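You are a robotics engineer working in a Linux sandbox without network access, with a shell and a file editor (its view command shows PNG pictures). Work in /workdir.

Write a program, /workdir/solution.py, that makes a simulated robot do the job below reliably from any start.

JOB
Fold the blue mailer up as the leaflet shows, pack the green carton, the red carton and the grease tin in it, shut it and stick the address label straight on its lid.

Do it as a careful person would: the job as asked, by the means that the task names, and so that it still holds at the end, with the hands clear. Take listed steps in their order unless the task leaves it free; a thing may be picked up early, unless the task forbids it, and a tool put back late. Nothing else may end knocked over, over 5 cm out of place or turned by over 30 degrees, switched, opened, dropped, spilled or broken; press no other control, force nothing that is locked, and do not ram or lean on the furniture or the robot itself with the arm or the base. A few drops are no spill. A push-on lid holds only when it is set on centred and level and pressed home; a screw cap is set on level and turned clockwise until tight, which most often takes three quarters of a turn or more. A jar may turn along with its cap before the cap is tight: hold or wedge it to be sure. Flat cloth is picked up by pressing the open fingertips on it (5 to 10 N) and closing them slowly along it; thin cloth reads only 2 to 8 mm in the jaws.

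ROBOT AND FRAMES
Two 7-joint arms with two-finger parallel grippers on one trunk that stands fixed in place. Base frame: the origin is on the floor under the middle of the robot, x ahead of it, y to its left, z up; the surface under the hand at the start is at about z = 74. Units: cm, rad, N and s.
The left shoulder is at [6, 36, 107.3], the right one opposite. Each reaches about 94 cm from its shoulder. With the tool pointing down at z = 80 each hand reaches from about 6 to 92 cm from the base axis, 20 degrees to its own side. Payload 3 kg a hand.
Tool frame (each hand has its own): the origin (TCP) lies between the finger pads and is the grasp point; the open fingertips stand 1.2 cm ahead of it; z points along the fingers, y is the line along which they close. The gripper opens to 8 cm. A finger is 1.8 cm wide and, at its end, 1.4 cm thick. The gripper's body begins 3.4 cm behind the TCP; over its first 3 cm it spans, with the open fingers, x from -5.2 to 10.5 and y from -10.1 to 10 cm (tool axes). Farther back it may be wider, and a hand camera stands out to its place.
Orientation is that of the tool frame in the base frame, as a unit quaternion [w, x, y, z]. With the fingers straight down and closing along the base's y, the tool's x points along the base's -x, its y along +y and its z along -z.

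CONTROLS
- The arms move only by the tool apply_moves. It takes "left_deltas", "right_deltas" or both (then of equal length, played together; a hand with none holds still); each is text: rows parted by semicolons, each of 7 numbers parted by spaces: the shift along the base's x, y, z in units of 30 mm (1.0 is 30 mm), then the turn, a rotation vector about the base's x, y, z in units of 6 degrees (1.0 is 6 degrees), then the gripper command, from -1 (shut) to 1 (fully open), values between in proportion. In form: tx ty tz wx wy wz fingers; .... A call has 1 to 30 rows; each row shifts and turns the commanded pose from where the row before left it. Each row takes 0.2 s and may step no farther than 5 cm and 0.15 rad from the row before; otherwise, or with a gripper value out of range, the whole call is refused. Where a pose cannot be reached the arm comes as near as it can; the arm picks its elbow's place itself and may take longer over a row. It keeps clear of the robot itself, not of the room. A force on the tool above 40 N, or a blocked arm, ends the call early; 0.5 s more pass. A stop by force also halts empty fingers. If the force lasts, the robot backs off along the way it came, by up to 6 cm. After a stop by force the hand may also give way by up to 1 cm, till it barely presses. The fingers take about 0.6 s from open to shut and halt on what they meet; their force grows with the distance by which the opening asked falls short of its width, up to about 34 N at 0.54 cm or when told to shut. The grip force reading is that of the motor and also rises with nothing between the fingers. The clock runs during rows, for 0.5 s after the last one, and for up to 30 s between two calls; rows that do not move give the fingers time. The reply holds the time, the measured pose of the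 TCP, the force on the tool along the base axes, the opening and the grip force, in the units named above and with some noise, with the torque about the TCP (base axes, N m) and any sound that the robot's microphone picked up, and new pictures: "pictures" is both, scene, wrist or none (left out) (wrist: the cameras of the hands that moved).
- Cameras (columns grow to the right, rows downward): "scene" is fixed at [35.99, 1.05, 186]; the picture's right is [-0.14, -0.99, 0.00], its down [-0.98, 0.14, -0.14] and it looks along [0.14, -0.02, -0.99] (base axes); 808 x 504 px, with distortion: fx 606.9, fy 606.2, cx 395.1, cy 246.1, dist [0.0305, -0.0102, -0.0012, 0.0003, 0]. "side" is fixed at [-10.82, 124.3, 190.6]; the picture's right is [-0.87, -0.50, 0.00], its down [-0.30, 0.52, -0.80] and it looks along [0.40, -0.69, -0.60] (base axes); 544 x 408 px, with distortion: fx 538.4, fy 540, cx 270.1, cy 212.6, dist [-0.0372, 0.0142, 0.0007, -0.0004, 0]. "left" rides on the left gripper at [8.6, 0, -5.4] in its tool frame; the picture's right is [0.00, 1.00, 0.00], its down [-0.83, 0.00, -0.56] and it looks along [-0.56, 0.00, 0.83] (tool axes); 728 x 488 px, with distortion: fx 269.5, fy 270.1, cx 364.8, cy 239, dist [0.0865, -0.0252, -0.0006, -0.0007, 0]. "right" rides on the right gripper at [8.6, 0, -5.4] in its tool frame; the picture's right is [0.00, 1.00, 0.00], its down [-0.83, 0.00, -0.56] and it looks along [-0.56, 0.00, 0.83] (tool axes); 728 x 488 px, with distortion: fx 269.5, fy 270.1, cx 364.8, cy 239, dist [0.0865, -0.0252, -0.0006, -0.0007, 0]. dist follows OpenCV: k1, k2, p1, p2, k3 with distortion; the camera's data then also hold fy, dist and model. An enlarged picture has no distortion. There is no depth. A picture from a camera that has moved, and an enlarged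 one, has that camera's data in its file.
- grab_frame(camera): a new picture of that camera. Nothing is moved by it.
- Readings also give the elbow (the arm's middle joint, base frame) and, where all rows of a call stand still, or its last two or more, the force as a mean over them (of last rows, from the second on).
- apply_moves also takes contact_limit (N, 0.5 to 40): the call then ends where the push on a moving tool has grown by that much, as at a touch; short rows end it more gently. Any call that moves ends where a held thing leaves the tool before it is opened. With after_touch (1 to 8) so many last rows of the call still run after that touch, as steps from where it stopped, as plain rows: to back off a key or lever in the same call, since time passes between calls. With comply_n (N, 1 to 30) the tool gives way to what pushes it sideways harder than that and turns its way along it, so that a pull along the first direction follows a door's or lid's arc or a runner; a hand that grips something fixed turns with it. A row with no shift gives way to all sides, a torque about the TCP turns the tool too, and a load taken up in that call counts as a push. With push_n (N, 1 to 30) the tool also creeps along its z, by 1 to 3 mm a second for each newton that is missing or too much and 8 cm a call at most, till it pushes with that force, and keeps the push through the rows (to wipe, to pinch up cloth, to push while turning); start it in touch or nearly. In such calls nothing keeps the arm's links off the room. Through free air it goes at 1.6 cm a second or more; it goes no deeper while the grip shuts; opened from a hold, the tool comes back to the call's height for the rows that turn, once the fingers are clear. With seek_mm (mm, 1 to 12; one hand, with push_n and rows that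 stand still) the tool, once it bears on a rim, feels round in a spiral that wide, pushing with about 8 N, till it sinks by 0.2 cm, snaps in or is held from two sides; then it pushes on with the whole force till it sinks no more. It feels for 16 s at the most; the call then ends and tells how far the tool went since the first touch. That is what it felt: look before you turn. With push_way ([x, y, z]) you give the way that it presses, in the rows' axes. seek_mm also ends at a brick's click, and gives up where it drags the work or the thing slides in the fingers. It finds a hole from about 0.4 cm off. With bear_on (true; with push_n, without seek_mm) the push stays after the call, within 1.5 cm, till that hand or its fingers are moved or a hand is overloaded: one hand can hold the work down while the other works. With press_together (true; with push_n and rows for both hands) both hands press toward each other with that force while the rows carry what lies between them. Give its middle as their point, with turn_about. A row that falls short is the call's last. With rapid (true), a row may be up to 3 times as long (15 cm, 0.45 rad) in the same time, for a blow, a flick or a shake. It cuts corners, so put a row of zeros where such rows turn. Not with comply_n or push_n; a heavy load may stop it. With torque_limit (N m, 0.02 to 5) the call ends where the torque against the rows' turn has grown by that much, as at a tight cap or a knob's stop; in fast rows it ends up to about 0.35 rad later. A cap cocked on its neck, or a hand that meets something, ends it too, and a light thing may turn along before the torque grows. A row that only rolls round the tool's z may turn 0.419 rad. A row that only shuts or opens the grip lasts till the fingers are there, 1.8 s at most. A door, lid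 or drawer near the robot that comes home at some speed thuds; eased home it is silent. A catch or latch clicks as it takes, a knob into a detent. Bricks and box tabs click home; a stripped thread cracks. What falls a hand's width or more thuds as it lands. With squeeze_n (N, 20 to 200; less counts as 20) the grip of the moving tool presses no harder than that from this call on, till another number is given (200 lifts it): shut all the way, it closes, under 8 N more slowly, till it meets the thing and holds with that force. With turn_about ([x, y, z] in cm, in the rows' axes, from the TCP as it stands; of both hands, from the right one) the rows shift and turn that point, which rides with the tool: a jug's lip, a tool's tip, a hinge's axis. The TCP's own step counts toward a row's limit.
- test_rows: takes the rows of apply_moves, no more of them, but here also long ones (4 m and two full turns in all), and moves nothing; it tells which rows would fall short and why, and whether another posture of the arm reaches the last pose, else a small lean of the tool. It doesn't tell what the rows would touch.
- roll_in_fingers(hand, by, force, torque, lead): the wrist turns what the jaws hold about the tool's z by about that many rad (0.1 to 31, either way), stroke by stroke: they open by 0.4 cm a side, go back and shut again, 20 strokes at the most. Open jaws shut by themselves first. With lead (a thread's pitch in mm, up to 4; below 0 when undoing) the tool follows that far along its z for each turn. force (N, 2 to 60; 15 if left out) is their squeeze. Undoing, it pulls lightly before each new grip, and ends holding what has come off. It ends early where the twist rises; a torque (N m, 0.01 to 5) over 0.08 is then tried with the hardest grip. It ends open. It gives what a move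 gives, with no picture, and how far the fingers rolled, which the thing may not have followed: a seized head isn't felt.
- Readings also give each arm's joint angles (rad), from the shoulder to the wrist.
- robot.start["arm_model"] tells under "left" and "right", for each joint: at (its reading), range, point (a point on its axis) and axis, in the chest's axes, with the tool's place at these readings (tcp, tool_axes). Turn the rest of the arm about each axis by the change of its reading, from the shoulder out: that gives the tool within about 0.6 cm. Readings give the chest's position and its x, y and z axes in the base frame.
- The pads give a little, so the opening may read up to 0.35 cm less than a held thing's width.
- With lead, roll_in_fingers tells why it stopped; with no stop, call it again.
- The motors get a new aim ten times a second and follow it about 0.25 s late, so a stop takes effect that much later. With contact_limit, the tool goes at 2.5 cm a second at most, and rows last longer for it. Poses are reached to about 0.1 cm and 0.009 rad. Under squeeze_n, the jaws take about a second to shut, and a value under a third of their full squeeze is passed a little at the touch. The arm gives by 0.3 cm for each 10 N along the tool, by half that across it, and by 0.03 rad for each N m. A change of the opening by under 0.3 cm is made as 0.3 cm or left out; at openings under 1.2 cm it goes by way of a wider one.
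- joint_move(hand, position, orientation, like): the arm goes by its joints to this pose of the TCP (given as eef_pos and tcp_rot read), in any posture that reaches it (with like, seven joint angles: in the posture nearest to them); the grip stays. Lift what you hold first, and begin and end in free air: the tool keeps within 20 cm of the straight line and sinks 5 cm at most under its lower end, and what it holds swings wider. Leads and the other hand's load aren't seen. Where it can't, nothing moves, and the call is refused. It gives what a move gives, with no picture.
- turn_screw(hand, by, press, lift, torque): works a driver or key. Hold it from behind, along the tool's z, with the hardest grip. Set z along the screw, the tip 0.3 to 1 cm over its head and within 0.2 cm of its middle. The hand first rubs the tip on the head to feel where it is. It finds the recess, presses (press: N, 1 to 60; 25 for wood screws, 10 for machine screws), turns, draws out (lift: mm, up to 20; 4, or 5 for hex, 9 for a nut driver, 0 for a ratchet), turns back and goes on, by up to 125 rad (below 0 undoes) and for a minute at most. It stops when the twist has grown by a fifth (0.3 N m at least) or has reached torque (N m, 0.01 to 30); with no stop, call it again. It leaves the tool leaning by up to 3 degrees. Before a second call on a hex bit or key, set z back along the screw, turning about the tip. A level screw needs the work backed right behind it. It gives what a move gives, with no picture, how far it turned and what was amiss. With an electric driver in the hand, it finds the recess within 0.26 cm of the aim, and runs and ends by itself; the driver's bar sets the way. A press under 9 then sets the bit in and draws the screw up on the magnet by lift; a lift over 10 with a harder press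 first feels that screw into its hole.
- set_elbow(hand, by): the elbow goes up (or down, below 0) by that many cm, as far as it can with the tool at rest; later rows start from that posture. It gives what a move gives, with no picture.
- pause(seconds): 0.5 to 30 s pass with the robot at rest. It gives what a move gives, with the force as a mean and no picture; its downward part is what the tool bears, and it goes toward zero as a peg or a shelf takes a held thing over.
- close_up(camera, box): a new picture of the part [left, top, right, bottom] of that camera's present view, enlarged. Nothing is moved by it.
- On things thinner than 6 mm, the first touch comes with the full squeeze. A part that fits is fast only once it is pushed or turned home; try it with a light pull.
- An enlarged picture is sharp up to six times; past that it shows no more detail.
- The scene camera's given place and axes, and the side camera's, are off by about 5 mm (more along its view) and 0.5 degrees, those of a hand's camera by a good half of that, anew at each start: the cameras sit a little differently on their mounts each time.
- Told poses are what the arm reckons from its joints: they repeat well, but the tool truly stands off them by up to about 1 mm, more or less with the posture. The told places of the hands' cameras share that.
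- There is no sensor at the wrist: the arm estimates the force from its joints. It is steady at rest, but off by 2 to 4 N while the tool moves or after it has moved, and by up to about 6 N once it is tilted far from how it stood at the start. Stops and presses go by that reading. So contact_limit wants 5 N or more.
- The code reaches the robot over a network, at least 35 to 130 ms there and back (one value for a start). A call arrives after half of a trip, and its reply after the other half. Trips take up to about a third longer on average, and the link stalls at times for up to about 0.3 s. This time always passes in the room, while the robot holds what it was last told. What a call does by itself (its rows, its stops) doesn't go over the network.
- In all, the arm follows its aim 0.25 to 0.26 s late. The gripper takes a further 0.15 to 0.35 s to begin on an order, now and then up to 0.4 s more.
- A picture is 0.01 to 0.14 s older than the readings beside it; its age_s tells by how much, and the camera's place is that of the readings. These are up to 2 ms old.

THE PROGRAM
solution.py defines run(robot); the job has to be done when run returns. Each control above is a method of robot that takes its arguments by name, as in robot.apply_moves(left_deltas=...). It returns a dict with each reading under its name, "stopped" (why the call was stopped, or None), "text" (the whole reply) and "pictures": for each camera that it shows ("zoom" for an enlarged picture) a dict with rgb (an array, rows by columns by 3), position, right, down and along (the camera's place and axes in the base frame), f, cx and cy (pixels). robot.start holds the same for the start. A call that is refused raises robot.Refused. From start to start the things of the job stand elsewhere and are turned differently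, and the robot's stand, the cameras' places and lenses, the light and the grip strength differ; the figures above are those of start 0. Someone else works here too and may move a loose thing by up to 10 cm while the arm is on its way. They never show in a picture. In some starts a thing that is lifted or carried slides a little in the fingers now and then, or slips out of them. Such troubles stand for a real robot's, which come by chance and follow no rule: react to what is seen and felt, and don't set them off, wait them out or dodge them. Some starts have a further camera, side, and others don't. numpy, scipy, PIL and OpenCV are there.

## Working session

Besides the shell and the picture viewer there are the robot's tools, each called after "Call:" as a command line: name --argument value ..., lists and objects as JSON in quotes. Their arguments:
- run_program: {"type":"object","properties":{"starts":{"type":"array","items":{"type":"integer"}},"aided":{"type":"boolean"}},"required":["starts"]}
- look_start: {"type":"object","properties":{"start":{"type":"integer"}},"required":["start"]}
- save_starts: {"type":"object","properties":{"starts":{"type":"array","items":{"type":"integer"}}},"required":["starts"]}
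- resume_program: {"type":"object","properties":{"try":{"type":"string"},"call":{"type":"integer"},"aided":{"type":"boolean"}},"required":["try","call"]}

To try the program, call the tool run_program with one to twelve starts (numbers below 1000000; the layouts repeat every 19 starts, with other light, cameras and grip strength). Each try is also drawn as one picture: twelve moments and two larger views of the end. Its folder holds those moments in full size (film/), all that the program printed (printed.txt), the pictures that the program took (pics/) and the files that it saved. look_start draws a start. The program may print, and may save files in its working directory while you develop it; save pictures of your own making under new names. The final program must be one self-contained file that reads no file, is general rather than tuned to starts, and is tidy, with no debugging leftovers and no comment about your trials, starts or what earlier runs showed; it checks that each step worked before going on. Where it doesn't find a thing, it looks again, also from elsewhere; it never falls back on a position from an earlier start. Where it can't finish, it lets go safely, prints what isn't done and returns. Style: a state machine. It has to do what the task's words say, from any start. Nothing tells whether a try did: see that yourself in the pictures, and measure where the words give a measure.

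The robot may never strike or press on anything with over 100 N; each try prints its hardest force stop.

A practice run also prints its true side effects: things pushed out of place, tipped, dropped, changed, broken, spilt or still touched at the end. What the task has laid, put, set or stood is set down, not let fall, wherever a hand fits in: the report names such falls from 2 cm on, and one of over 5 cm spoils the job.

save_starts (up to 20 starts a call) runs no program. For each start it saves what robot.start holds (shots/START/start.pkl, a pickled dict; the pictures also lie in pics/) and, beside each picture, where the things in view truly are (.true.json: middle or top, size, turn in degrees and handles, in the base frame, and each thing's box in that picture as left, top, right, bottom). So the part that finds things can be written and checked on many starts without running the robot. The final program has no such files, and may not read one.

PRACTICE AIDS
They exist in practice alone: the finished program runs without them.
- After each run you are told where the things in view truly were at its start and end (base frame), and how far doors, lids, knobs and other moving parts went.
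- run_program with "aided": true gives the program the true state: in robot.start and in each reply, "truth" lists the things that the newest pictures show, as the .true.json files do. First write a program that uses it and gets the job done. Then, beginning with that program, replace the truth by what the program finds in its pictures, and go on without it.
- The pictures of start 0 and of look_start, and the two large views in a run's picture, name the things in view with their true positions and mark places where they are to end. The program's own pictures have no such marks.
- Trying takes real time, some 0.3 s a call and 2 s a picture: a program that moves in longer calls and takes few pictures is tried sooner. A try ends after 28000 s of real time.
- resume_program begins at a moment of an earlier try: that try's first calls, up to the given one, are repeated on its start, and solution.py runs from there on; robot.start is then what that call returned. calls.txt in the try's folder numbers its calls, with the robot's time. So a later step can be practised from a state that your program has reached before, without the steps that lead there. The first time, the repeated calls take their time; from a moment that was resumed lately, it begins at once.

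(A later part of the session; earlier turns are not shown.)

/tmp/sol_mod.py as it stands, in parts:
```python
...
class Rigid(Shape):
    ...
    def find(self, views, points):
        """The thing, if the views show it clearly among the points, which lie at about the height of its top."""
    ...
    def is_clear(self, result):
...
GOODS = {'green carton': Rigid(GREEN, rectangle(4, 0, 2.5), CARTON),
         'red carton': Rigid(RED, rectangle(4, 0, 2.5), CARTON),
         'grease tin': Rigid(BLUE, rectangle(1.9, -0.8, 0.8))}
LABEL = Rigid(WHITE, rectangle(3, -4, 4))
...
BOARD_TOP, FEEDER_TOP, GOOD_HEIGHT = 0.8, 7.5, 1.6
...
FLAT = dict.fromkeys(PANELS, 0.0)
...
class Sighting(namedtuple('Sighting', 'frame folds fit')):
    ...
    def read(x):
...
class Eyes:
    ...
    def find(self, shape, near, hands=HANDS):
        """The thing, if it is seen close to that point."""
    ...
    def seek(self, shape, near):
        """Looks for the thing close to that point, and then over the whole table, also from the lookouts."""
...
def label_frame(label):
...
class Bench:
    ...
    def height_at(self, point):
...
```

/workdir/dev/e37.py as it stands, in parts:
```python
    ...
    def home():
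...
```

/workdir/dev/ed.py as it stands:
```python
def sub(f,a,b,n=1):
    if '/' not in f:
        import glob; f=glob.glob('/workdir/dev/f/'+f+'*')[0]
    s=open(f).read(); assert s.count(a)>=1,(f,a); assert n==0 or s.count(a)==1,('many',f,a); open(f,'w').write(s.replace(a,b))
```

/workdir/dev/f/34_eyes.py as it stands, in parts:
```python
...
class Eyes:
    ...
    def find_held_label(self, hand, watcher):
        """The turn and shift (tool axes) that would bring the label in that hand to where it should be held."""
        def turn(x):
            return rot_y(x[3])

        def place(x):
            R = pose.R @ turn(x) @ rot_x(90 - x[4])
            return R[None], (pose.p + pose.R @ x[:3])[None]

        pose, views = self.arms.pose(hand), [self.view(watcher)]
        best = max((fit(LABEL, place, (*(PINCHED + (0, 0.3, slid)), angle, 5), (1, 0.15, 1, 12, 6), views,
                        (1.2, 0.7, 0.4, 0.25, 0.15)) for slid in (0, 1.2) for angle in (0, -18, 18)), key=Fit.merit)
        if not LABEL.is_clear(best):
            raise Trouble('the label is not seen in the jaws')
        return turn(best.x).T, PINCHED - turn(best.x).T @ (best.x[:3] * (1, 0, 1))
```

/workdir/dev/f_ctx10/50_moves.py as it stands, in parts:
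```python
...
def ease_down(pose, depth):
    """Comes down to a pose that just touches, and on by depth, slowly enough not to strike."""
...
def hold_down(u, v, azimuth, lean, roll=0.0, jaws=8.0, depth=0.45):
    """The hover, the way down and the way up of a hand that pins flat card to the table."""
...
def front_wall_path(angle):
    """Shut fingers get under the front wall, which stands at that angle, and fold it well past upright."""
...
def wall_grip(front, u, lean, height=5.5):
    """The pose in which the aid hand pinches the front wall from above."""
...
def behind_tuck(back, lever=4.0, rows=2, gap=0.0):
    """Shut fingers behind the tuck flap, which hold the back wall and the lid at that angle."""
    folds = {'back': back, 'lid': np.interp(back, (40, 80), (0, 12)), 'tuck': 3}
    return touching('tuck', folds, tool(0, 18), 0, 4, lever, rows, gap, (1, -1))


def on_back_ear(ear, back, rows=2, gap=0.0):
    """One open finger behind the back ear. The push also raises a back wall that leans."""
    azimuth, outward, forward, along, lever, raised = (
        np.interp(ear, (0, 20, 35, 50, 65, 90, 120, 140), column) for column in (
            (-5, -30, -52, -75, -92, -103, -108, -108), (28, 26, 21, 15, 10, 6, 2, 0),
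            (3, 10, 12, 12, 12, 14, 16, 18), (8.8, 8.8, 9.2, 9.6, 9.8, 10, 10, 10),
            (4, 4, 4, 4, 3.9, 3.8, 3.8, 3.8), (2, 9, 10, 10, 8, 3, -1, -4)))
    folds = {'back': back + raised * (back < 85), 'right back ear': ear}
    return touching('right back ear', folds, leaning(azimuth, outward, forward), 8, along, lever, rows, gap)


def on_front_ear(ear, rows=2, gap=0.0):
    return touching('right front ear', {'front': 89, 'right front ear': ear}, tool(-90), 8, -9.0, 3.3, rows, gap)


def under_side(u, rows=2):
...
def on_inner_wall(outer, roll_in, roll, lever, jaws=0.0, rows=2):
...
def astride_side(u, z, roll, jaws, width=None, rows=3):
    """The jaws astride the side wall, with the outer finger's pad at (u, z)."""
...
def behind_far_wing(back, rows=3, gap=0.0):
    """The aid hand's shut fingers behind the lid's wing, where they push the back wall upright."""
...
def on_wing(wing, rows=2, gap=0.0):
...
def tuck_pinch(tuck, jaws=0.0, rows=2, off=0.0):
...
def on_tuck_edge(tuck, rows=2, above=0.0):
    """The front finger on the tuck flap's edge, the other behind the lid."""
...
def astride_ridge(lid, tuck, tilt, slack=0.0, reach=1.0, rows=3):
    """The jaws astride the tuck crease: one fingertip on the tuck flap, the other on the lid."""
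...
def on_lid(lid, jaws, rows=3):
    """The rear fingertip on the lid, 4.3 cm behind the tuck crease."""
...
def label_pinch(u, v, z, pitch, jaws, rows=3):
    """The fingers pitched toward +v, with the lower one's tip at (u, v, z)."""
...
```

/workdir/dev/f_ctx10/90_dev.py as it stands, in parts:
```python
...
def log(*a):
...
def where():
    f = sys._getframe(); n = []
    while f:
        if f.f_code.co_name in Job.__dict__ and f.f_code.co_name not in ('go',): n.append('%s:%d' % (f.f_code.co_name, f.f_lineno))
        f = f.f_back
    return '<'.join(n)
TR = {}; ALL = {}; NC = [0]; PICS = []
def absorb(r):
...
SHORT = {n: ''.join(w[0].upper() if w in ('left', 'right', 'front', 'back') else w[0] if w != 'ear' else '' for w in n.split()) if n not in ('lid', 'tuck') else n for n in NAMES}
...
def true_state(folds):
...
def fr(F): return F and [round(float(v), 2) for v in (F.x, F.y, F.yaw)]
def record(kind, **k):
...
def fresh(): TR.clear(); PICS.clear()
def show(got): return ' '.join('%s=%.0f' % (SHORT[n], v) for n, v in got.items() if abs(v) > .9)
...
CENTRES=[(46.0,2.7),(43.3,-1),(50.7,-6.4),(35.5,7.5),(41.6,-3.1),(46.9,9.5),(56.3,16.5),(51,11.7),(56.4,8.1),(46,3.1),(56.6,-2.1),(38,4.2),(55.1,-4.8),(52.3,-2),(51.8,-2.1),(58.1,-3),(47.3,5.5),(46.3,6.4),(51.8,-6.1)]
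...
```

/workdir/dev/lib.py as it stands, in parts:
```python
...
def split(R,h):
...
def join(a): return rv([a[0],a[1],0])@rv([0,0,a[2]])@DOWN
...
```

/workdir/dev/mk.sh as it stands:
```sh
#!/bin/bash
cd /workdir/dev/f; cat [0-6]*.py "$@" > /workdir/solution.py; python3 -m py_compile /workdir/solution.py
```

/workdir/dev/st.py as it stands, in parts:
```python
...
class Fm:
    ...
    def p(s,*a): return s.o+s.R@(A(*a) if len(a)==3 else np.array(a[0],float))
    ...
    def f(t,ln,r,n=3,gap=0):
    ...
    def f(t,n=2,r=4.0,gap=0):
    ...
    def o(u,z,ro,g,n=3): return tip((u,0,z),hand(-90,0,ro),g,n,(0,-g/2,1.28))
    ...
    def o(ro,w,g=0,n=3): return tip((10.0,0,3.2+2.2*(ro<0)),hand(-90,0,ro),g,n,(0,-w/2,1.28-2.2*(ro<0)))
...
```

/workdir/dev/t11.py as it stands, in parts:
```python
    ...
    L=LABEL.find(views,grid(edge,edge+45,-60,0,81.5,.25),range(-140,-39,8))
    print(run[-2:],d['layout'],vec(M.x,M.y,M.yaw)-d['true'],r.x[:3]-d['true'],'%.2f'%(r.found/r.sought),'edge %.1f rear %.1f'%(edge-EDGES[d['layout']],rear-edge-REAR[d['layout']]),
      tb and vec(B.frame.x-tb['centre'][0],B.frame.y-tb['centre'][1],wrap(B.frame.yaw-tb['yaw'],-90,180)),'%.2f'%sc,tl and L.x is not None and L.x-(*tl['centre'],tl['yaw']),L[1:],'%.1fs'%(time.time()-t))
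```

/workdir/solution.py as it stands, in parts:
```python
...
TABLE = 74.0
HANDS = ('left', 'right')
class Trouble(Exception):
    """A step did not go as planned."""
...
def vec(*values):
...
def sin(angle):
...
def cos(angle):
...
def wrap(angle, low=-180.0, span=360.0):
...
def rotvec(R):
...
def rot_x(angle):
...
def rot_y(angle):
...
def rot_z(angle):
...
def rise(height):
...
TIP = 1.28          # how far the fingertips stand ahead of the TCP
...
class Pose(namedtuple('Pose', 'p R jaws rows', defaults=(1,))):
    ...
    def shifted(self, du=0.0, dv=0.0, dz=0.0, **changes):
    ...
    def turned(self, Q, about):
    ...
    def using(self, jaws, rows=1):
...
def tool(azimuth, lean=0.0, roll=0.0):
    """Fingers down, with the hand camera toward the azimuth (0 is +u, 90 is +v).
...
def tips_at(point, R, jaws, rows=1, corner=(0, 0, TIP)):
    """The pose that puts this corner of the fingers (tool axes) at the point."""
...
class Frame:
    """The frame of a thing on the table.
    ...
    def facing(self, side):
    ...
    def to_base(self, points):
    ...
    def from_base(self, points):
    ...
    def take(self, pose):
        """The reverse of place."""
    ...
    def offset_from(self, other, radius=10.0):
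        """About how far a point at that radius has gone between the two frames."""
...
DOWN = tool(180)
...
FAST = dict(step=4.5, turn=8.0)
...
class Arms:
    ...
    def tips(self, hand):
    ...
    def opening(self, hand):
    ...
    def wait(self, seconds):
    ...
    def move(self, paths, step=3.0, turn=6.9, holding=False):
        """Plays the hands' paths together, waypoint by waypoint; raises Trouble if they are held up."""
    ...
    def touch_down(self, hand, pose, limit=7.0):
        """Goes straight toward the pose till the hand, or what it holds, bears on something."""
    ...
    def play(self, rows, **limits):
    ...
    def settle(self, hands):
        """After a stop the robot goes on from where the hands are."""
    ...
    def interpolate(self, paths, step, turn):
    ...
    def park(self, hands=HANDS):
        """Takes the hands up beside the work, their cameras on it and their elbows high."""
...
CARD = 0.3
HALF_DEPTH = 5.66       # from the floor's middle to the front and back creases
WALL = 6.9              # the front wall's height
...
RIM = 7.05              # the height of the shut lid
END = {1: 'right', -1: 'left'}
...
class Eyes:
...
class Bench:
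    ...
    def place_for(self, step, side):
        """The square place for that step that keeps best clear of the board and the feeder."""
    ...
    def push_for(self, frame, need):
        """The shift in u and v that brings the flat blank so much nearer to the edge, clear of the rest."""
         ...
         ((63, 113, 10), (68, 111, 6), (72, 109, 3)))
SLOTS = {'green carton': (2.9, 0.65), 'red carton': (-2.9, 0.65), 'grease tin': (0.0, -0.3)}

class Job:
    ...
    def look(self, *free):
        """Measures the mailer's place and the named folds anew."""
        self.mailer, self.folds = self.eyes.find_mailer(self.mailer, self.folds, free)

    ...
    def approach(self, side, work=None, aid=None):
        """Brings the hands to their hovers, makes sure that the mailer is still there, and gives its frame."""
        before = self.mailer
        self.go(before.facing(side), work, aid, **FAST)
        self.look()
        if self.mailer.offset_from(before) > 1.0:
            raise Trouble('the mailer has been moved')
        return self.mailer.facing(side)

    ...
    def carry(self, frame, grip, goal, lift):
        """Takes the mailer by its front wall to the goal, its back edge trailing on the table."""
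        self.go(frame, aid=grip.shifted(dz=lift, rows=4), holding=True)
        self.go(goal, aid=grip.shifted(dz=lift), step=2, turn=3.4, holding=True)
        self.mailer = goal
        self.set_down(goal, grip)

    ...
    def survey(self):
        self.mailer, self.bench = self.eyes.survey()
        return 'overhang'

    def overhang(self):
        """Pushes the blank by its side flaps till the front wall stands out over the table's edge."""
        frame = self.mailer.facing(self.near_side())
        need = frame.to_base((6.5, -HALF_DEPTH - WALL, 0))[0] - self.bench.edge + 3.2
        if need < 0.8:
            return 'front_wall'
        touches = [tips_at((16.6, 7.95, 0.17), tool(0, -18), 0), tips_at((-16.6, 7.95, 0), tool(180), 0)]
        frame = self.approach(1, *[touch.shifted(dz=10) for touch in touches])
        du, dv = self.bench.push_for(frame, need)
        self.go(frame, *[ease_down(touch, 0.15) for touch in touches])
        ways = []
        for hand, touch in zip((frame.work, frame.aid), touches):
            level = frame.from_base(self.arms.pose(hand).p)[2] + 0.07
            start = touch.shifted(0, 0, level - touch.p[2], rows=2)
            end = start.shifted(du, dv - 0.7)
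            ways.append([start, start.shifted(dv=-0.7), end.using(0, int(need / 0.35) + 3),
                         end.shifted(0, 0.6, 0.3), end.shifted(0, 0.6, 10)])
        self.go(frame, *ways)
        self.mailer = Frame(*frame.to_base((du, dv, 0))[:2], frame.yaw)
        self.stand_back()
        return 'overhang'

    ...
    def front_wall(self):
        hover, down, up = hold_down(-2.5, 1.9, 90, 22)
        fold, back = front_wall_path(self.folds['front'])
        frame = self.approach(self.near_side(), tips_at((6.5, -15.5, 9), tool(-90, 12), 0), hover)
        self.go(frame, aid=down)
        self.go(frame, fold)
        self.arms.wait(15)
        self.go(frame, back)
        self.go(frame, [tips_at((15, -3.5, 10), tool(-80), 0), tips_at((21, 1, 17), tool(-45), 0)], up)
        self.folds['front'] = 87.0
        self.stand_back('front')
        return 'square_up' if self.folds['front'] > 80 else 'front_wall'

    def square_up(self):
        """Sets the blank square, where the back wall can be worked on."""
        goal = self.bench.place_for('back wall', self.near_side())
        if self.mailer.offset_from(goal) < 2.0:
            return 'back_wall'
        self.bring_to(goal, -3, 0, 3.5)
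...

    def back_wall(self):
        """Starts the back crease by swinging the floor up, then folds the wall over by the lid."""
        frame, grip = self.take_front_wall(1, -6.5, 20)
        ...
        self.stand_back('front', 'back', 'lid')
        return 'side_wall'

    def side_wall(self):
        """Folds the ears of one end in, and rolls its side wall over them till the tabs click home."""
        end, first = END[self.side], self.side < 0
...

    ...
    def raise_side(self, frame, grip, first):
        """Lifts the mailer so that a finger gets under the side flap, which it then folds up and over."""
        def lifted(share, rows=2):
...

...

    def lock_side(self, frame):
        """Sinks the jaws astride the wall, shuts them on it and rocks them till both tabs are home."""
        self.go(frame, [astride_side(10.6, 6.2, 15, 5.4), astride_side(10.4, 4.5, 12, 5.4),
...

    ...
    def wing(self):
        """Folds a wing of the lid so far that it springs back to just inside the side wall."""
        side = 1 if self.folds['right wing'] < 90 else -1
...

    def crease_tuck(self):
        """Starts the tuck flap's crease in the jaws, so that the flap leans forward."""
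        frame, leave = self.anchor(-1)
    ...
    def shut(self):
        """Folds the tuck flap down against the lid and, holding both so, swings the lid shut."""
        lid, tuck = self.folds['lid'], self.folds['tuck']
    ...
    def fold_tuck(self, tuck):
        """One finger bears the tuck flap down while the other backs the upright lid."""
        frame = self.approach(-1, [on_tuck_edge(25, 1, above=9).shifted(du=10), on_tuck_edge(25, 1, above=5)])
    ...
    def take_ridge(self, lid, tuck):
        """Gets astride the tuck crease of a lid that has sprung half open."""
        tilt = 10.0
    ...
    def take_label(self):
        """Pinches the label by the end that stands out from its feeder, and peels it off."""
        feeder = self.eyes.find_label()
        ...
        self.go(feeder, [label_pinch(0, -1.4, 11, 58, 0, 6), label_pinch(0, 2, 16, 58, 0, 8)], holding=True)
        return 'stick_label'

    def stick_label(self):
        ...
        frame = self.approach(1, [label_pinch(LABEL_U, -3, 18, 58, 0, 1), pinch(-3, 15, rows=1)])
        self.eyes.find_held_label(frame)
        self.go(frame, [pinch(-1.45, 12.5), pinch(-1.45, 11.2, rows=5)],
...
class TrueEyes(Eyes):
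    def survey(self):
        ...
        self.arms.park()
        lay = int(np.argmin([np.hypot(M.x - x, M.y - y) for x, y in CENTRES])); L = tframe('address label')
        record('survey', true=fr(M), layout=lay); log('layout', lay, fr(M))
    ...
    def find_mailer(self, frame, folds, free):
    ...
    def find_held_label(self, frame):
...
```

View /workdir/v/m1.png

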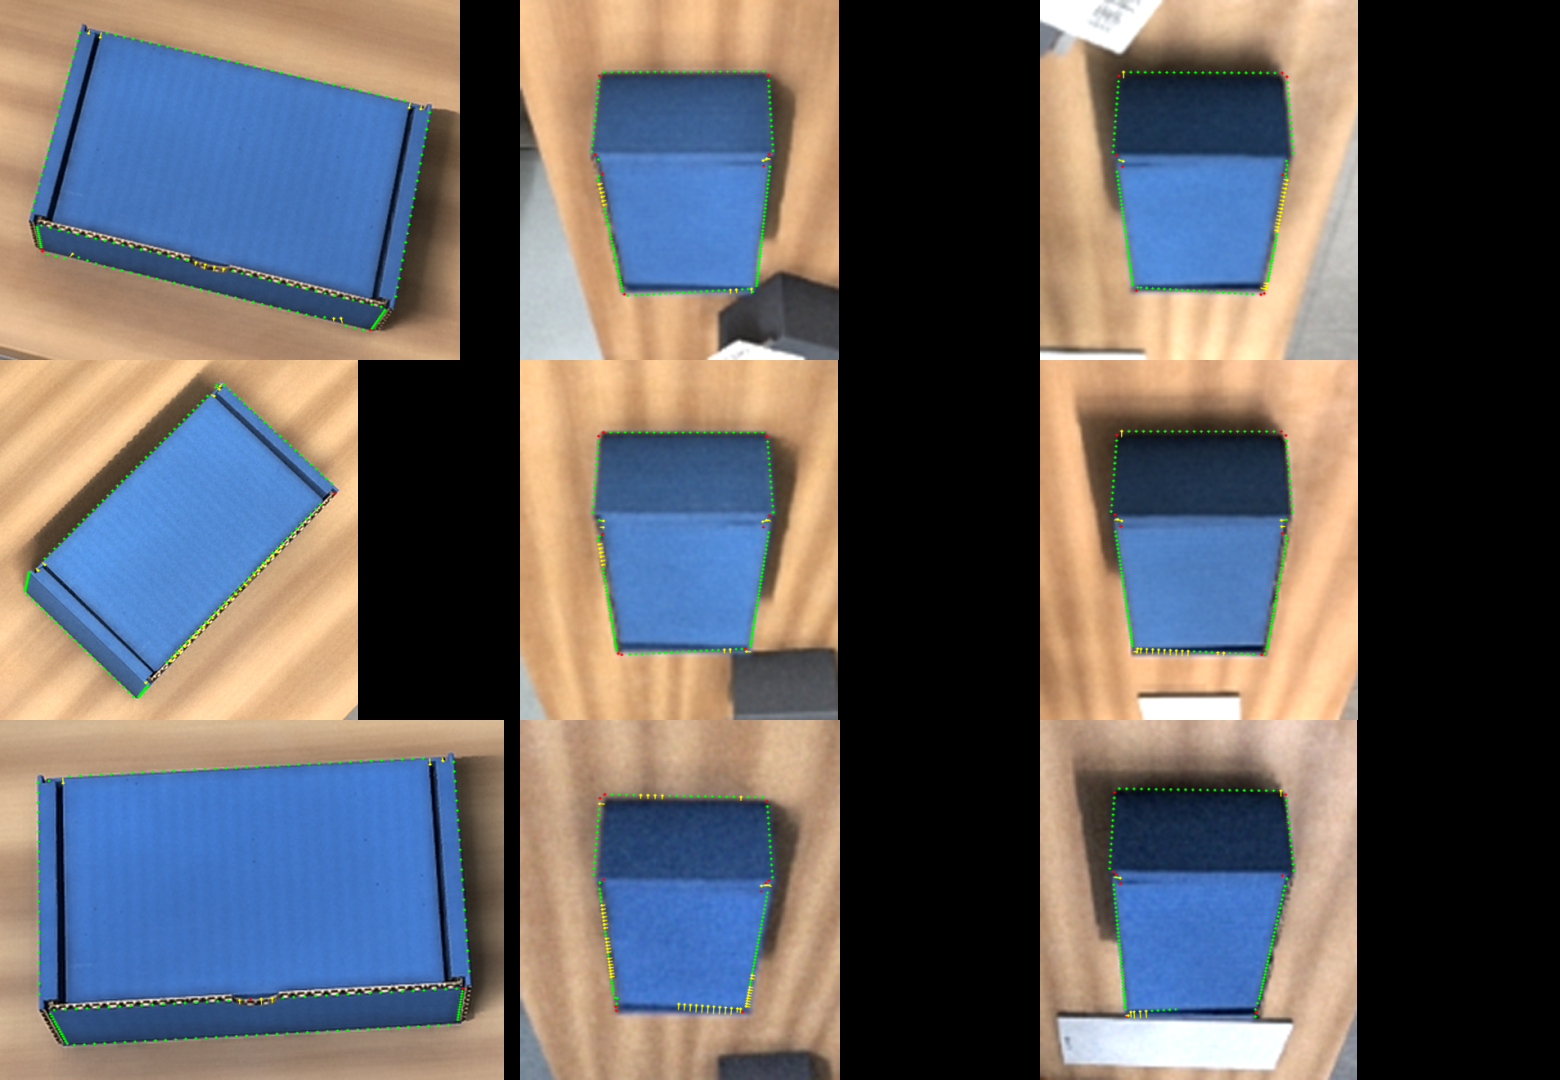

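```bash
cd /workdir; for r in 092_start21 092_start25 095_start22 095_start27; do sed -n '/== take_label/,$p' runs/$r/log.txt | grep -o '| r e[^|]*o0\.[0-9]*' | grep -o 'o0\.[0-9]*' | tr '\n' ' '; echo; done; grep -h 'front_wall:\|back_wall:\|raise_side:' runs/095_start*/log.txt | grep -o 'o-\?0\.[0-9]*' | sort | uniq -c | tr '\n' ' '; grep -h "crease_tuck:" runs/09[25]_start*/log.txt | grep -o ' l e[^|]*o0\.[0-9]*' | grep -o 'o0\.[0-9]*' | tr '\n' ' '; grep -h "left the tool" runs/09[25]_start*/log.txt | cut -d' ' -f3 | cut -d: -f1 | sort | uniq -c
```

```text
o0.04 o0.04 o0.04 o0.04 o0.04 
o0.03 o0.03 o0.03 o0.03 o0.03 
o0.03 o0.03 o0.03 o0.03 o0.03 
o0.03 o0.03 o0.03 o0.03 o0.03 
    139 o0.00       1 o0.25       6 o0.26      17 o0.27      17 o0.28      38 o0.29 o0.27 o0.27 o0.25 o0.25 o0.27 o0.27 o0.25 o0.25       3 Trouble('stopped
      1 back_wall
      5 lock_side
      2 pick
      3 shut
```

```bash
cd /workdir/dev; python3 - <<'E'
from ed import sub
sub('00',"from collections import Counter, namedtuple\n","from collections import Counter, namedtuple\nfrom contextlib import suppress\n")
sub('10','''class Arms:
    """Plays paths of waypoints (base frame) and keeps the newest readings."""
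''','''Hold = namedtuple('Hold', 'name least')         # what a hand holds, and the opening below which it is gone


class Arms:
    """Plays paths of waypoints (base frame), keeps the newest readings and watches what the hands hold."""
''')
sub('10',"        self.clicks = 0\n","        self.held = {}\n        self.clicks = 0\n")
sub('10','''        return reply

    def pose(''','''        for hand, hold in list(self.held.items()):
            if self.opening(hand) < hold.least:
                del self.held[hand]
                raise Trouble(f'the {hold.name} has slipped out of the {hand} hand')
        return reply

    def confirm_hold(self, hand, name, least, most):
        """Checks by the opening that the jaws have shut on the thing; it is watched till they open."""
        if not least < self.opening(hand) < most:
            raise Trouble(f'the {name} is not in the {hand} hand')
        self.held[hand] = Hold(name, least)

    def pose(''')
sub('10',"step=3.0, turn=6.9, holding=False):","step=3.0, turn=6.9):")
sub('10',"if slid and not holding:                        # only a flap slid off a finger","if slid:                                        # only a flap slid off a finger")
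sub('10','''    def touch_down(self, hand, pose, limit=7.0):
        """Goes straight toward the pose till the hand, or what it holds, bears on something."""
        rows = self.interpolate({hand: [pose]}, 0.15, 3.0)
        if self.play({hand: rows[hand][:30]}, contact_limit=limit)['stopped']:
            self.settle([hand])
''','''    def touch_down(self, hand, pose, step=0.15, limit=7.0):
        """Goes straight toward the pose till the hand, or what it holds, bears on something; gives what is left."""
        rows = self.interpolate({hand: [pose]}, step, 3.0)
        if self.play({hand: rows[hand][:30]}, contact_limit=limit)['stopped']:
            self.settle([hand])
        return np.linalg.norm(self.aim[hand].p - pose.p)
''')
sub('10','''        last = self.aim[hand]
        shift,''','''        last = self.aim[hand]
        if pose.jaws > last.jaws + 0.1:
            self.held.pop(hand, None)
        shift,''')
sub('50','''def floor_raised(grip, angles):
    """Ways of the hand on the front wall that swing the floor up about the back crease."""
    return [grip.turned(rot_x(0.35 * angle), (0, -HALF_DEPTH, CARD / 2))
            .turned(rot_x(-angle), (0, HALF_DEPTH, CARD / 2)).using(0, 2) for angle in angles]
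''','''def tipped(pose, angle):
    """The pose swung up with the floor about the back crease."""
    return pose.turned(rot_x(-angle), (0, HALF_DEPTH, CARD / 2))


def floor_raised(grip, angles):
    """Ways of the hand on the front wall that swing the floor up; the wall bends outward on the way."""
    return [tipped(grip.turned(rot_x(0.35 * angle), (0, -HALF_DEPTH, CARD / 2)), angle).using(0, 2)
            for angle in angles]
''')
sub('50',"def wall_grip(front, u, lean, height=5.5):","def wall_grip(front, u, lean, height=5.5):")
E
cat > f/60_job.py <<'E'
# ---------------------------------------------------------------- the job

LABEL_U = 2.0           # where the leaflet shows the label on the lid
SWING = (((7, 118, 4), (12, 118, 9), (18, 118, 15), (26, 118, 23)),      # lid, tuck flap, the hand's tilt
         ((35, 117, 28), (43, 116, 24), (50, 115, 19), (58, 114, 14)),
         ((63, 113, 10), (68, 111, 6), (72, 109, 3)))
SHUT = {'lid': 91.0, 'tuck': 88.5}
PATIENCE = 15           # how often a state may be entered

# For each of the goods: its place on the floor, how far off its middle and how deep it is gripped.
Slot = namedtuple('Slot', 'u v off_centre depth')
SLOTS = {'green carton': Slot(2.9, 0.65, 0.95, 0.85),
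         'red carton': Slot(-2.9, 0.65, 0.95, 0.85),
         'grease tin': Slot(0.0, -0.3, 0.0, 1.2)}


def locked(end):
    """The folds of a finished end of the mailer."""
    return {end + ' outer': 89.6, end + ' top': 92.5, end + ' inner': 87.0,
            end + ' front ear': 89.5, end + ' back ear': 89.5, 'front': 89.5, 'back': 89.5}


class Job:
    """The state machine. A state checks whether its step is done, does it if not, and names the next state."""

    def __init__(self, robot):
        self.arms = Arms(robot)
        self.eyes = Eyes(self.arms)
        self.mailer = self.bench = self.interrupted = None
        self.folds, self.hoped = dict(FLAT), {}
        self.places = {}                # where each of the goods was last seen or laid
        self.side = -1                  # the end whose wall is next
        self.squeezes = self.tabs = 0
        self.lean = 0.0                 # of the hand that holds one of the goods
        self.to_do = ['fold the mailer', *(f'pack the {name}' for name in SLOTS), 'shut the lid', 'stick the label']

    def run(self):
        state, visits = 'survey', Counter()
        while state != 'done' and visits[state] < PATIENCE:
            visits[state] += 1
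            try:
                state = getattr(self, state)()
            except Trouble as trouble:
                print(f'{state}: {trouble}')
                if state != 'recover':
                    self.interrupted = state
                state = 'recover'

    # -------- moving and looking

    def go(self, frame, work=None, aid=None, **options):
        paths = {}
        for hand, path in ((frame.work, work), (frame.aid, aid)):
            if path is not None:
                paths[hand] = [frame.place(pose) for pose in ([path] if isinstance(path, Pose) else path)]
        self.arms.move(paths, **options)

    def expect(self, *loose, **hoped):
        """Notes which folds the step may change, and the angles that it works toward."""
        self.hoped = dict(hoped, **{name: self.folds[name] for name in loose})

    def look(self, *free):
        """Measures the mailer's place and the named folds anew, with the hands where they are."""
        self.mailer, self.folds = self.eyes.find_mailer(self.mailer, [self.folds], free, parked=False)

    def stand_back(self, in_doubt=False):
        """Parks the hands and sees what the step has done."""
        self.arms.park()
        guesses = [dict(self.folds, **self.hoped)] + [self.folds] * in_doubt
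        self.mailer, self.folds = self.eyes.find_mailer(self.mailer, guesses, tuple(self.hoped), parked=True)
        self.folds['floor'] *= self.folds['floor'] > 6

    def approach(self, side, work=None, aid=None):
        """Brings the hands to their hovers, makes sure that the mailer is still there, and gives its frame."""
        before = self.mailer
        self.go(before.facing(side), work, aid, **FAST)
        self.look()
        if self.mailer.offset_from(before) > 1.0:
            raise Trouble('the mailer has been moved')
        return self.mailer.facing(side)

    def tick_off(self, part):
        self.to_do = [other for other in self.to_do if other != part]

    # -------- holding the mailer by its front wall

    def hold_card(self, hand, name='mailer'):
        self.arms.confirm_hold(hand, name, 0.12, 0.8)

    def take_front_wall(self, side, u, lean):
        grip, floor = wall_grip(self.folds['front'], u, lean), self.folds['floor']
        frame = self.approach(side, aid=self.round_the_lid(grip) + [tipped(grip.shifted(0, -1, 9, jaws=4), floor)])
        self.go(frame, aid=[tipped(pose, floor) for pose in (
            grip.shifted(0, -0.4, 3, jaws=4), grip.shifted(0, -0.4, jaws=4, rows=3), grip.using(4), grip.using(0, 5))])
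        self.hold_card(frame.aid)
        return frame, grip

    def leave_front_wall(self, frame, grip):
        self.go(frame, aid=grip.using(3.5))
        clear = grip.shifted(*(-3 * grip.R[:, 2]), jaws=3.5, rows=3)
        self.go(frame, aid=[clear.shifted(0, -0.5), grip.shifted(-2, -2, 9, jaws=3.5)] + self.round_the_lid(grip))

    def round_the_lid(self, grip):
        return [grip.shifted(-10, -5, 15, jaws=4)] if self.folds['back'] > 60 else []

    def anchor(self, side):
        """Takes the front wall of the finished box, coming in front of the wings; also gives the way back."""
        grip = wall_grip(89.5, -5, 0, 4.8)
        way = [grip.shifted(*shift, jaws=3.4) for shift in ((-12, -7, 15), (0, -5, 7), (0, -0.5, 4.4))]
        frame = self.approach(side, aid=way[:2])
        self.go(frame, aid=[way[2], grip.shifted(dv=-0.5, jaws=3.4, rows=4), grip.using(3.4, 2), grip.using(0, 5)])
        self.hold_card(frame.aid)
        return frame, grip, [grip.using(3.4, 4)] + [grip.shifted(*shift, jaws=3.4) for shift in (
            (0, -0.8, 0), (0, -0.8, 4.4), (0, -7, 6), (-12, -7, 15))]

    def carry(self, frame, grip, goal, lift):
        """Takes the mailer by its front wall to the goal, its back edge trailing on the table."""
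        self.go(frame, aid=grip.shifted(dz=lift, rows=4))
        self.folds['floor'] = 0.0
        try:
            self.go(goal, aid=grip.shifted(dz=lift), step=2, turn=3.4)
        finally:
            self.mailer = frame_held(self.arms.pose(frame.aid), frame.place(grip), frame)
        if self.arms.touch_down(goal.aid, goal.place(grip)) > 0.15:          # the wall has slid in the jaws
            loose = goal.take(self.arms.aim[goal.aid]).using(1.6, 4)
            self.go(goal, aid=[loose, grip.using(1.6, 3), grip.using(0, 5)])
            self.hold_card(goal.aid)
        else:
            self.go(goal, aid=grip)

    # -------- states: the front and back walls

    def survey(self):
        self.mailer, self.bench = self.eyes.survey()
        self.places = dict.fromkeys(SLOTS, self.bench.board.frame.to_base(rise(BOARD_TOP + GOOD_HEIGHT)))
        return 'front_wall'

    def near_side(self):
        return 1 if self.mailer.yaw < -90 else -1

    def overhang_lacking(self):
        corner = self.mailer.facing(self.near_side()).to_base((6.5, -HALF_DEPTH - WALL, 0))
        return corner[0] - self.bench.edge + 3.2

    def overhang(self):
        """Pushes the blank by its side flaps till the front wall stands out over the table's edge."""
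        need = self.overhang_lacking()
        if need < 0.8:
            return 'front_wall'
        self.expect()
        touches = [tips_at((16.6, 7.95, 0.17), tool(0, -18), 0), tips_at((-16.6, 7.95, 0), tool(180), 0)]
        frame = self.approach(1, *[touch.shifted(dz=10) for touch in touches])
        du, dv = self.bench.push_for(frame, need)
        self.go(frame, *[ease_down(touch, 0.15) for touch in touches])
        ways = []
        for hand, touch in zip((frame.work, frame.aid), touches):
            level = frame.from_base(self.arms.pose(hand).p)[2] + 0.07
            start = touch.shifted(0, 0, level - touch.p[2], rows=2)
            end = start.shifted(du, dv - 0.7)
            ways.append([start, start.shifted(dv=-0.7), end.using(0, int(need / 0.35) + 3),
                         end.shifted(0, 0.6, 0.3), end.shifted(0, 0.6, 10)])
        self.go(frame, *ways)
        self.mailer = Frame(*frame.to_base((du, dv, 0))[:2], frame.yaw)
        self.stand_back()
        return 'overhang'

    def front_wall(self):
        """One hand pins the floor while the other gets under the front wall and folds it over."""
        if self.folds['front'] > 78:
            return 'square_up'
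        if self.folds['front'] < 25 and self.overhang_lacking() >= 0.8:
            return 'overhang'
        self.expect(front=87.0, **{end + ' front ear': -12.0 for end in END.values()})
        hover, down, up = hold_down(-2.5, 1.9, 90, 22)
        fold, back = front_wall_path(self.folds['front'])
        frame = self.approach(self.near_side(), tips_at((6.5, -15.5, 9), tool(-90, 12), 0), hover)
        self.go(frame, aid=down)
        self.go(frame, fold)
        self.arms.wait(15)
        self.go(frame, back)
        self.go(frame, [tips_at((15, -3.5, 10), tool(-80), 0), tips_at((21, 1, 17), tool(-45), 0)], up)
        self.stand_back()
        return 'front_wall'

    def square_up(self):
        """Sets the blank square, where the back wall can be worked on."""
        if self.folds['back'] > 62 and not self.folds['floor']:
            return 'side_wall'
        goal = self.bench.place_for('back wall', self.near_side())
        if self.mailer.offset_from(goal) < 2.0 + self.folds['floor'] / 10:
            return 'back_wall'
        self.expect('floor', 'back', 'front')
        frame, grip = self.take_front_wall(goal.side, -3, 0)
        self.carry(frame, grip, goal, 3.5)
        self.leave_front_wall(goal, grip)
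        self.stand_back()
        return 'square_up'

    def back_wall(self):
        """Starts the back crease by swinging the floor up, then folds the wall over by the lid."""
        self.interrupted = 'square_up'
        self.expect('lid', 'front', floor=0.0, back=78.0)
        frame, grip = self.take_front_wall(1, -6.5, 20)
        if self.folds['back'] < 38:
            self.start_back_crease(frame, grip)
        back = self.folds['back']
        self.go(frame, aid=floor_raised(grip, [angle for angle in (45, 35, 25, 15, 5) if angle < self.folds['floor']]
                                        + [0]))
        self.folds['floor'] = 0.0
        self.go(frame, [tips_at((9, 26, 24), tool(0, 18), 0), behind_tuck(back - 9, 5, gap=1),
                        behind_tuck(back - 3, 5, 3)])
        self.leave_front_wall(frame, grip)
        hover, down, up = hold_down(-20.5, 0, 180, 10, depth=0.6)
        self.go(frame, aid=[hover] + down)
        self.go(frame, [behind_tuck(angle, np.interp(angle, (42, 90), (5, 3.6)))
                        for angle in (50, 60, 70, 85, 95, 105, 115, 125, 132, 137) if angle > back])
        self.arms.wait(15)
        self.go(frame, [behind_tuck(angle) for angle in (125, 110, 95, 80, 70, 62)]
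                + [tips_at((7, 17, 28), tool(0, 18), 0)])
        self.go(frame, tips_at((24, 10, 28), tool(0), 0), up)
        self.stand_back()
        return 'square_up'

    def start_back_crease(self, frame, grip):
        other = frame.facing(-1)
        hover, down, up = hold_down(-7.5, 9.3, 90, 22, 8, jaws=0)
        self.go(other, aid=hover, **FAST)
        self.go(other, aid=down)
        self.go(frame, aid=floor_raised(grip, [angle for angle in (5, 12, 20, 30, 40, 50, 60, 70, 77, 83)
                                               if angle > self.folds['floor']]))
        self.folds.update(floor=44.0, back=45.0)
        self.arms.wait(10)
        self.go(frame, aid=floor_raised(grip, (72, 60, 50, 44)))
        self.go(other, aid=up + [tips_at((-20, 18, 25), tool(180), 0)])

    # -------- states: the side walls

    def side_wall(self):
        """Folds the ears of one end in, and rolls its side wall over them till the tabs click home."""
        end, first = END[self.side], self.side < 0
        closed = self.folds[end + ' outer'] > 80 and self.folds[end + ' top'] + self.folds[end + ' inner'] > 150
        if closed and (self.tabs >= 2 or self.squeezes >= 2):
            self.folds.update(locked(end))
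            self.side, self.squeezes, self.tabs = -self.side, 0, 0
            return 'side_wall' if first else 'centre'
        self.expect('lid', **locked(end))
        goal = self.bench.place_for(end + ' wall', self.side)
        frame, grip = self.take_front_wall(self.side, -5.5, 15 if first else 21)
        self.carry(frame, grip, goal, 1.5)
        self.look(*['back'] * first)
        frame = self.mailer.facing(self.side)
        grip = frame.take(goal.place(grip))
        if self.folds[end + ' outer'] < 30:
            self.fold_ears(frame)
        if not closed:
            self.raise_side(frame, grip)
        if first:
            self.leave_front_wall(frame, grip)
            self.prop_back_wall(frame)
        self.lock_side(frame)
        if first:
            self.go(frame, aid=tips_at((-20, 8, 21), tool(180), 0))
        else:
            self.leave_front_wall(frame, grip)
        self.stand_back()
        return 'side_wall'

    def fold_ears(self, frame):
        back_ear, front_ear = (f'{END[frame.side]} {name}' for name in ('back ear', 'front ear'))
        back = self.folds['back']
        if self.folds[back_ear] < 68:
            start, last = on_back_ear(0, back, 3, gap=1.2), on_back_ear(72, back)
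            self.go(frame, [start.shifted(7, 0, 12, rows=1), start.shifted(4, 0, 2, rows=1), start])
            self.go(frame, [on_back_ear(ear, back) for ear in (0, 20, 35, 50, 65, 90, 110, 125, 140, 146)])
            self.folds[back_ear] = 81.0
            self.arms.wait(5)
            self.go(frame, [on_back_ear(110, back), on_back_ear(90, back), last, last.shifted(1, -4, 8, R=tool(-90))])
        if self.folds[front_ear] < 65:
            start, last = on_front_ear(-12, 3, gap=0.8), on_front_ear(65)
            self.go(frame, [start.shifted(dz=7, rows=1), start]
                    + [on_front_ear(ear) for ear in (-12, 0, 20, 40, 60, 80, 100, 120, 140)])
            self.folds[front_ear] = 78.0
            self.arms.wait(5)
            self.go(frame, [on_front_ear(110), on_front_ear(85), last, last.shifted(1, 0, 12)])
        self.look(*['back'] * (frame.side < 0), back_ear, front_ear)
        if min(self.folds[back_ear], self.folds[front_ear]) < 55:
            raise Trouble('an ear is not folded in')

    def raise_side(self, frame, grip):
        """Lifts the mailer so that a finger gets under the side flap, which it then folds up and over."""
        def lifted(share, rows=2):
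            up = max(share, 0)
            tilt = rot_x(12 * up * first) @ rot_y(-4 * up)
            return grip.turned(tilt, grip.p).shifted(dz=(7 if first else 4.6) * share, rows=rows)

        first = frame.side < 0
        self.go(frame, under_side(28).shifted(dz=12), [lifted(0.3, 3), lifted(1, 5)])
        self.go(frame, [under_side(26), under_side(23.5, 5)])
        self.go(frame, [under_side(u, 3) for u in (23.3, 22.9, 22.4, 22.0)],
                [lifted(share) for share in (0.6, 0.3, 0.1, -0.02)])
        self.go(frame, [on_inner_wall(*leg) for leg in (
            (32, 14, 28, 4.8), (42, 14, 25, 4.8), (52, 14, 25, 4.8), (65, 14, 25, 4.8), (78, 14, 20, 4.7),
            (90, 15, 15, 4.5))])
        self.go(frame, on_inner_wall(90, 20, 15, 4.5, 5.4, 5))
        self.go(frame, [on_inner_wall(90, roll_in, 15, 4.7, 5.4) for roll_in in (35, 50, 65, 80)])

    def prop_back_wall(self, frame):
        start = behind_far_wing(self.folds['back'] - 8, 2, gap=2)
        self.go(frame, aid=[start.shifted(-7, -12, 6), start.shifted(-7, 0, 2), start]
                + [behind_far_wing(back) for back in (70, 80, 88, 90)])

    def lock_side(self, frame):
        """Sinks the jaws astride the wall, shuts them on it and rocks them till both tabs are home."""
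        self.go(frame, [astride_side(10.6, 6.2, 15, 5.4), astride_side(10.4, 4.5, 12, 5.4),
                        astride_side(10.3, 3.1, 0, 5.4, rows=4)])
        clicks = self.arms.clicks
        self.go(frame, [astride_side(10.1, 3.2, 0, jaws) for jaws in (4.6, 3.8, 3.0, 2.2)])
        self.go(frame, astride_side(10, 3.2, 0, 0, 1.6))
        for roll in (3, 5, 7, 9):
            self.go(frame, astride_side(10, 3.2, roll, 0, 1.0))
            if self.arms.opening(frame.work) < 1.0:
                break
        self.go(frame, [astride_side(10, 3.2, -roll, 0, (0.92 + 2.2 * sin(roll)) / cos(roll))
                        for roll in (0, 5, 10, 15)])
        self.squeezes, self.tabs = self.squeezes + 1, self.tabs + self.arms.clicks - clicks
        self.go(frame, astride_side(10, 3.2, -15, 3.2, 1.5))
        self.go(frame, [tips_at((9.5, 0, 4.5), tool(-90), 4.5, 3), tips_at((10, -1, 9.3), tool(-90), 4.5),
                        tips_at((17, -3, 11), tool(-90), 4.5), tips_at((23, -6, 20), tool(-70), 4.5)])

    # -------- states: packing

    def centre(self):
        self.tick_off('fold the mailer')
        return 'centre' if self.recentre(2.5) else 'pick'

    def recentre(self, tolerance):
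        """Brings the box to the place for packing and shutting, if it is farther from it than that."""
        goal = self.bench.place_for('packing', 1)
        if self.mailer.offset_from(goal) < tolerance:
            return False
        self.expect('lid')
        frame, grip, leave = self.anchor(1)
        self.carry(frame, grip, goal, 1.5)
        self.go(goal, aid=leave)
        self.stand_back()
        return True

    def next_good(self):
        return next((name for name in SLOTS if f'pack the {name}' in self.to_do), None)

    def pick(self):
        """Takes up the next of the goods, unless it lies in the mailer."""
        name = self.next_good()
        if not name:
            return 'wing'
        self.expect('lid')
        good = self.eyes.seek(GOODS[name], self.places[name])
        if good:
            self.places[name] = good.top
        if (np.abs(self.mailer.from_base(self.places[name])[:2]) < (9, HALF_DEPTH)).all():
            self.tick_off(f'pack the {name}')
            return 'pick'
        if not good:
            raise Trouble(f'the {name} is not seen')
        pose = self.hover_over(name, good)
        self.arms.move({'left': [pose.shifted(dz=6), pose.shifted(dz=2.5)]})
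        if self.arms.touch_down('left', pose, 0.4, 10) > 0.5:
            raise Trouble(f'the fingers do not get down beside the {name}')
        self.arms.move({'left': [pose, pose.using(4.3, 5)]})
        self.arms.confirm_hold('left', name, 4.55, 5.3)
        self.arms.move({'left': [pose.shifted(dz=2, jaws=4.3, rows=3), pose.shifted(dz=9, jaws=4.3)]})
        return 'place'

    def hover_over(self, name, good):
        """Comes down over the thing till it is twice seen in the same place, and gives the pose to grip it in."""
        slot, yaw = SLOTS[name], -20.0
        for height in (14, 6, 6, 6, 6, None):
            top = vec(*good.top[:2], self.bench.height_at(good.top) + GOOD_HEIGHT)
            if name == 'grease tin':                            # leaning away, the hand reaches nearer
                self.lean = np.interp(top[0], (27, 42), (18, 0))
                R = tool(0, self.lean)
            else:
                self.lean, yaw = 0.0, wrap(good.yaw, np.clip(yaw - 90, -130, -95), 180)
                R = rot_z(yaw) @ DOWN
            pose = tips_at(top - rise(slot.depth) + R[:, 0] * slot.off_centre, R, 6.2)
            if height is None:
                break
            if height == 6 and np.linalg.norm((pose.shifted(dz=6).p - self.arms.aim['left'].p)) < 0.6:
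                return pose
            self.arms.move({'left': [pose.shifted(dz=height)]}, **FAST)
            good = self.eyes.find(GOODS[name], good.top, ['left'])
            if not good:
                break
            self.places[name] = good.top
        raise Trouble(f'the {name} does not stay in sight and in place')

    def place(self):
        """Lays the cartons side by side on the floor, and the tin on them."""
        if 'left' not in self.arms.held:
            return 'pick'
        name = self.arms.held['left'].name
        slot = SLOTS[name]
        low = tips_at((-slot.u, slot.v - slot.off_centre, 2.6 + 2.5 * sin(self.lean)), tool(-90, self.lean), 4.3)
        frame = self.approach(-1, [low.shifted(20 + slot.u, -9, 9), low.shifted(0, -4, 9), low.shifted(dz=7.4)])
        self.go(frame, [low.shifted(dz=7.4), low.shifted(dz=4.5)])
        self.places[name] = self.mailer.to_base((slot.u, slot.v, 2.5))
        self.arms.touch_down('left', frame.place(low), 0.3, 10)
        self.go(frame, frame.take(self.arms.aim['left']).using(5.6, 4))
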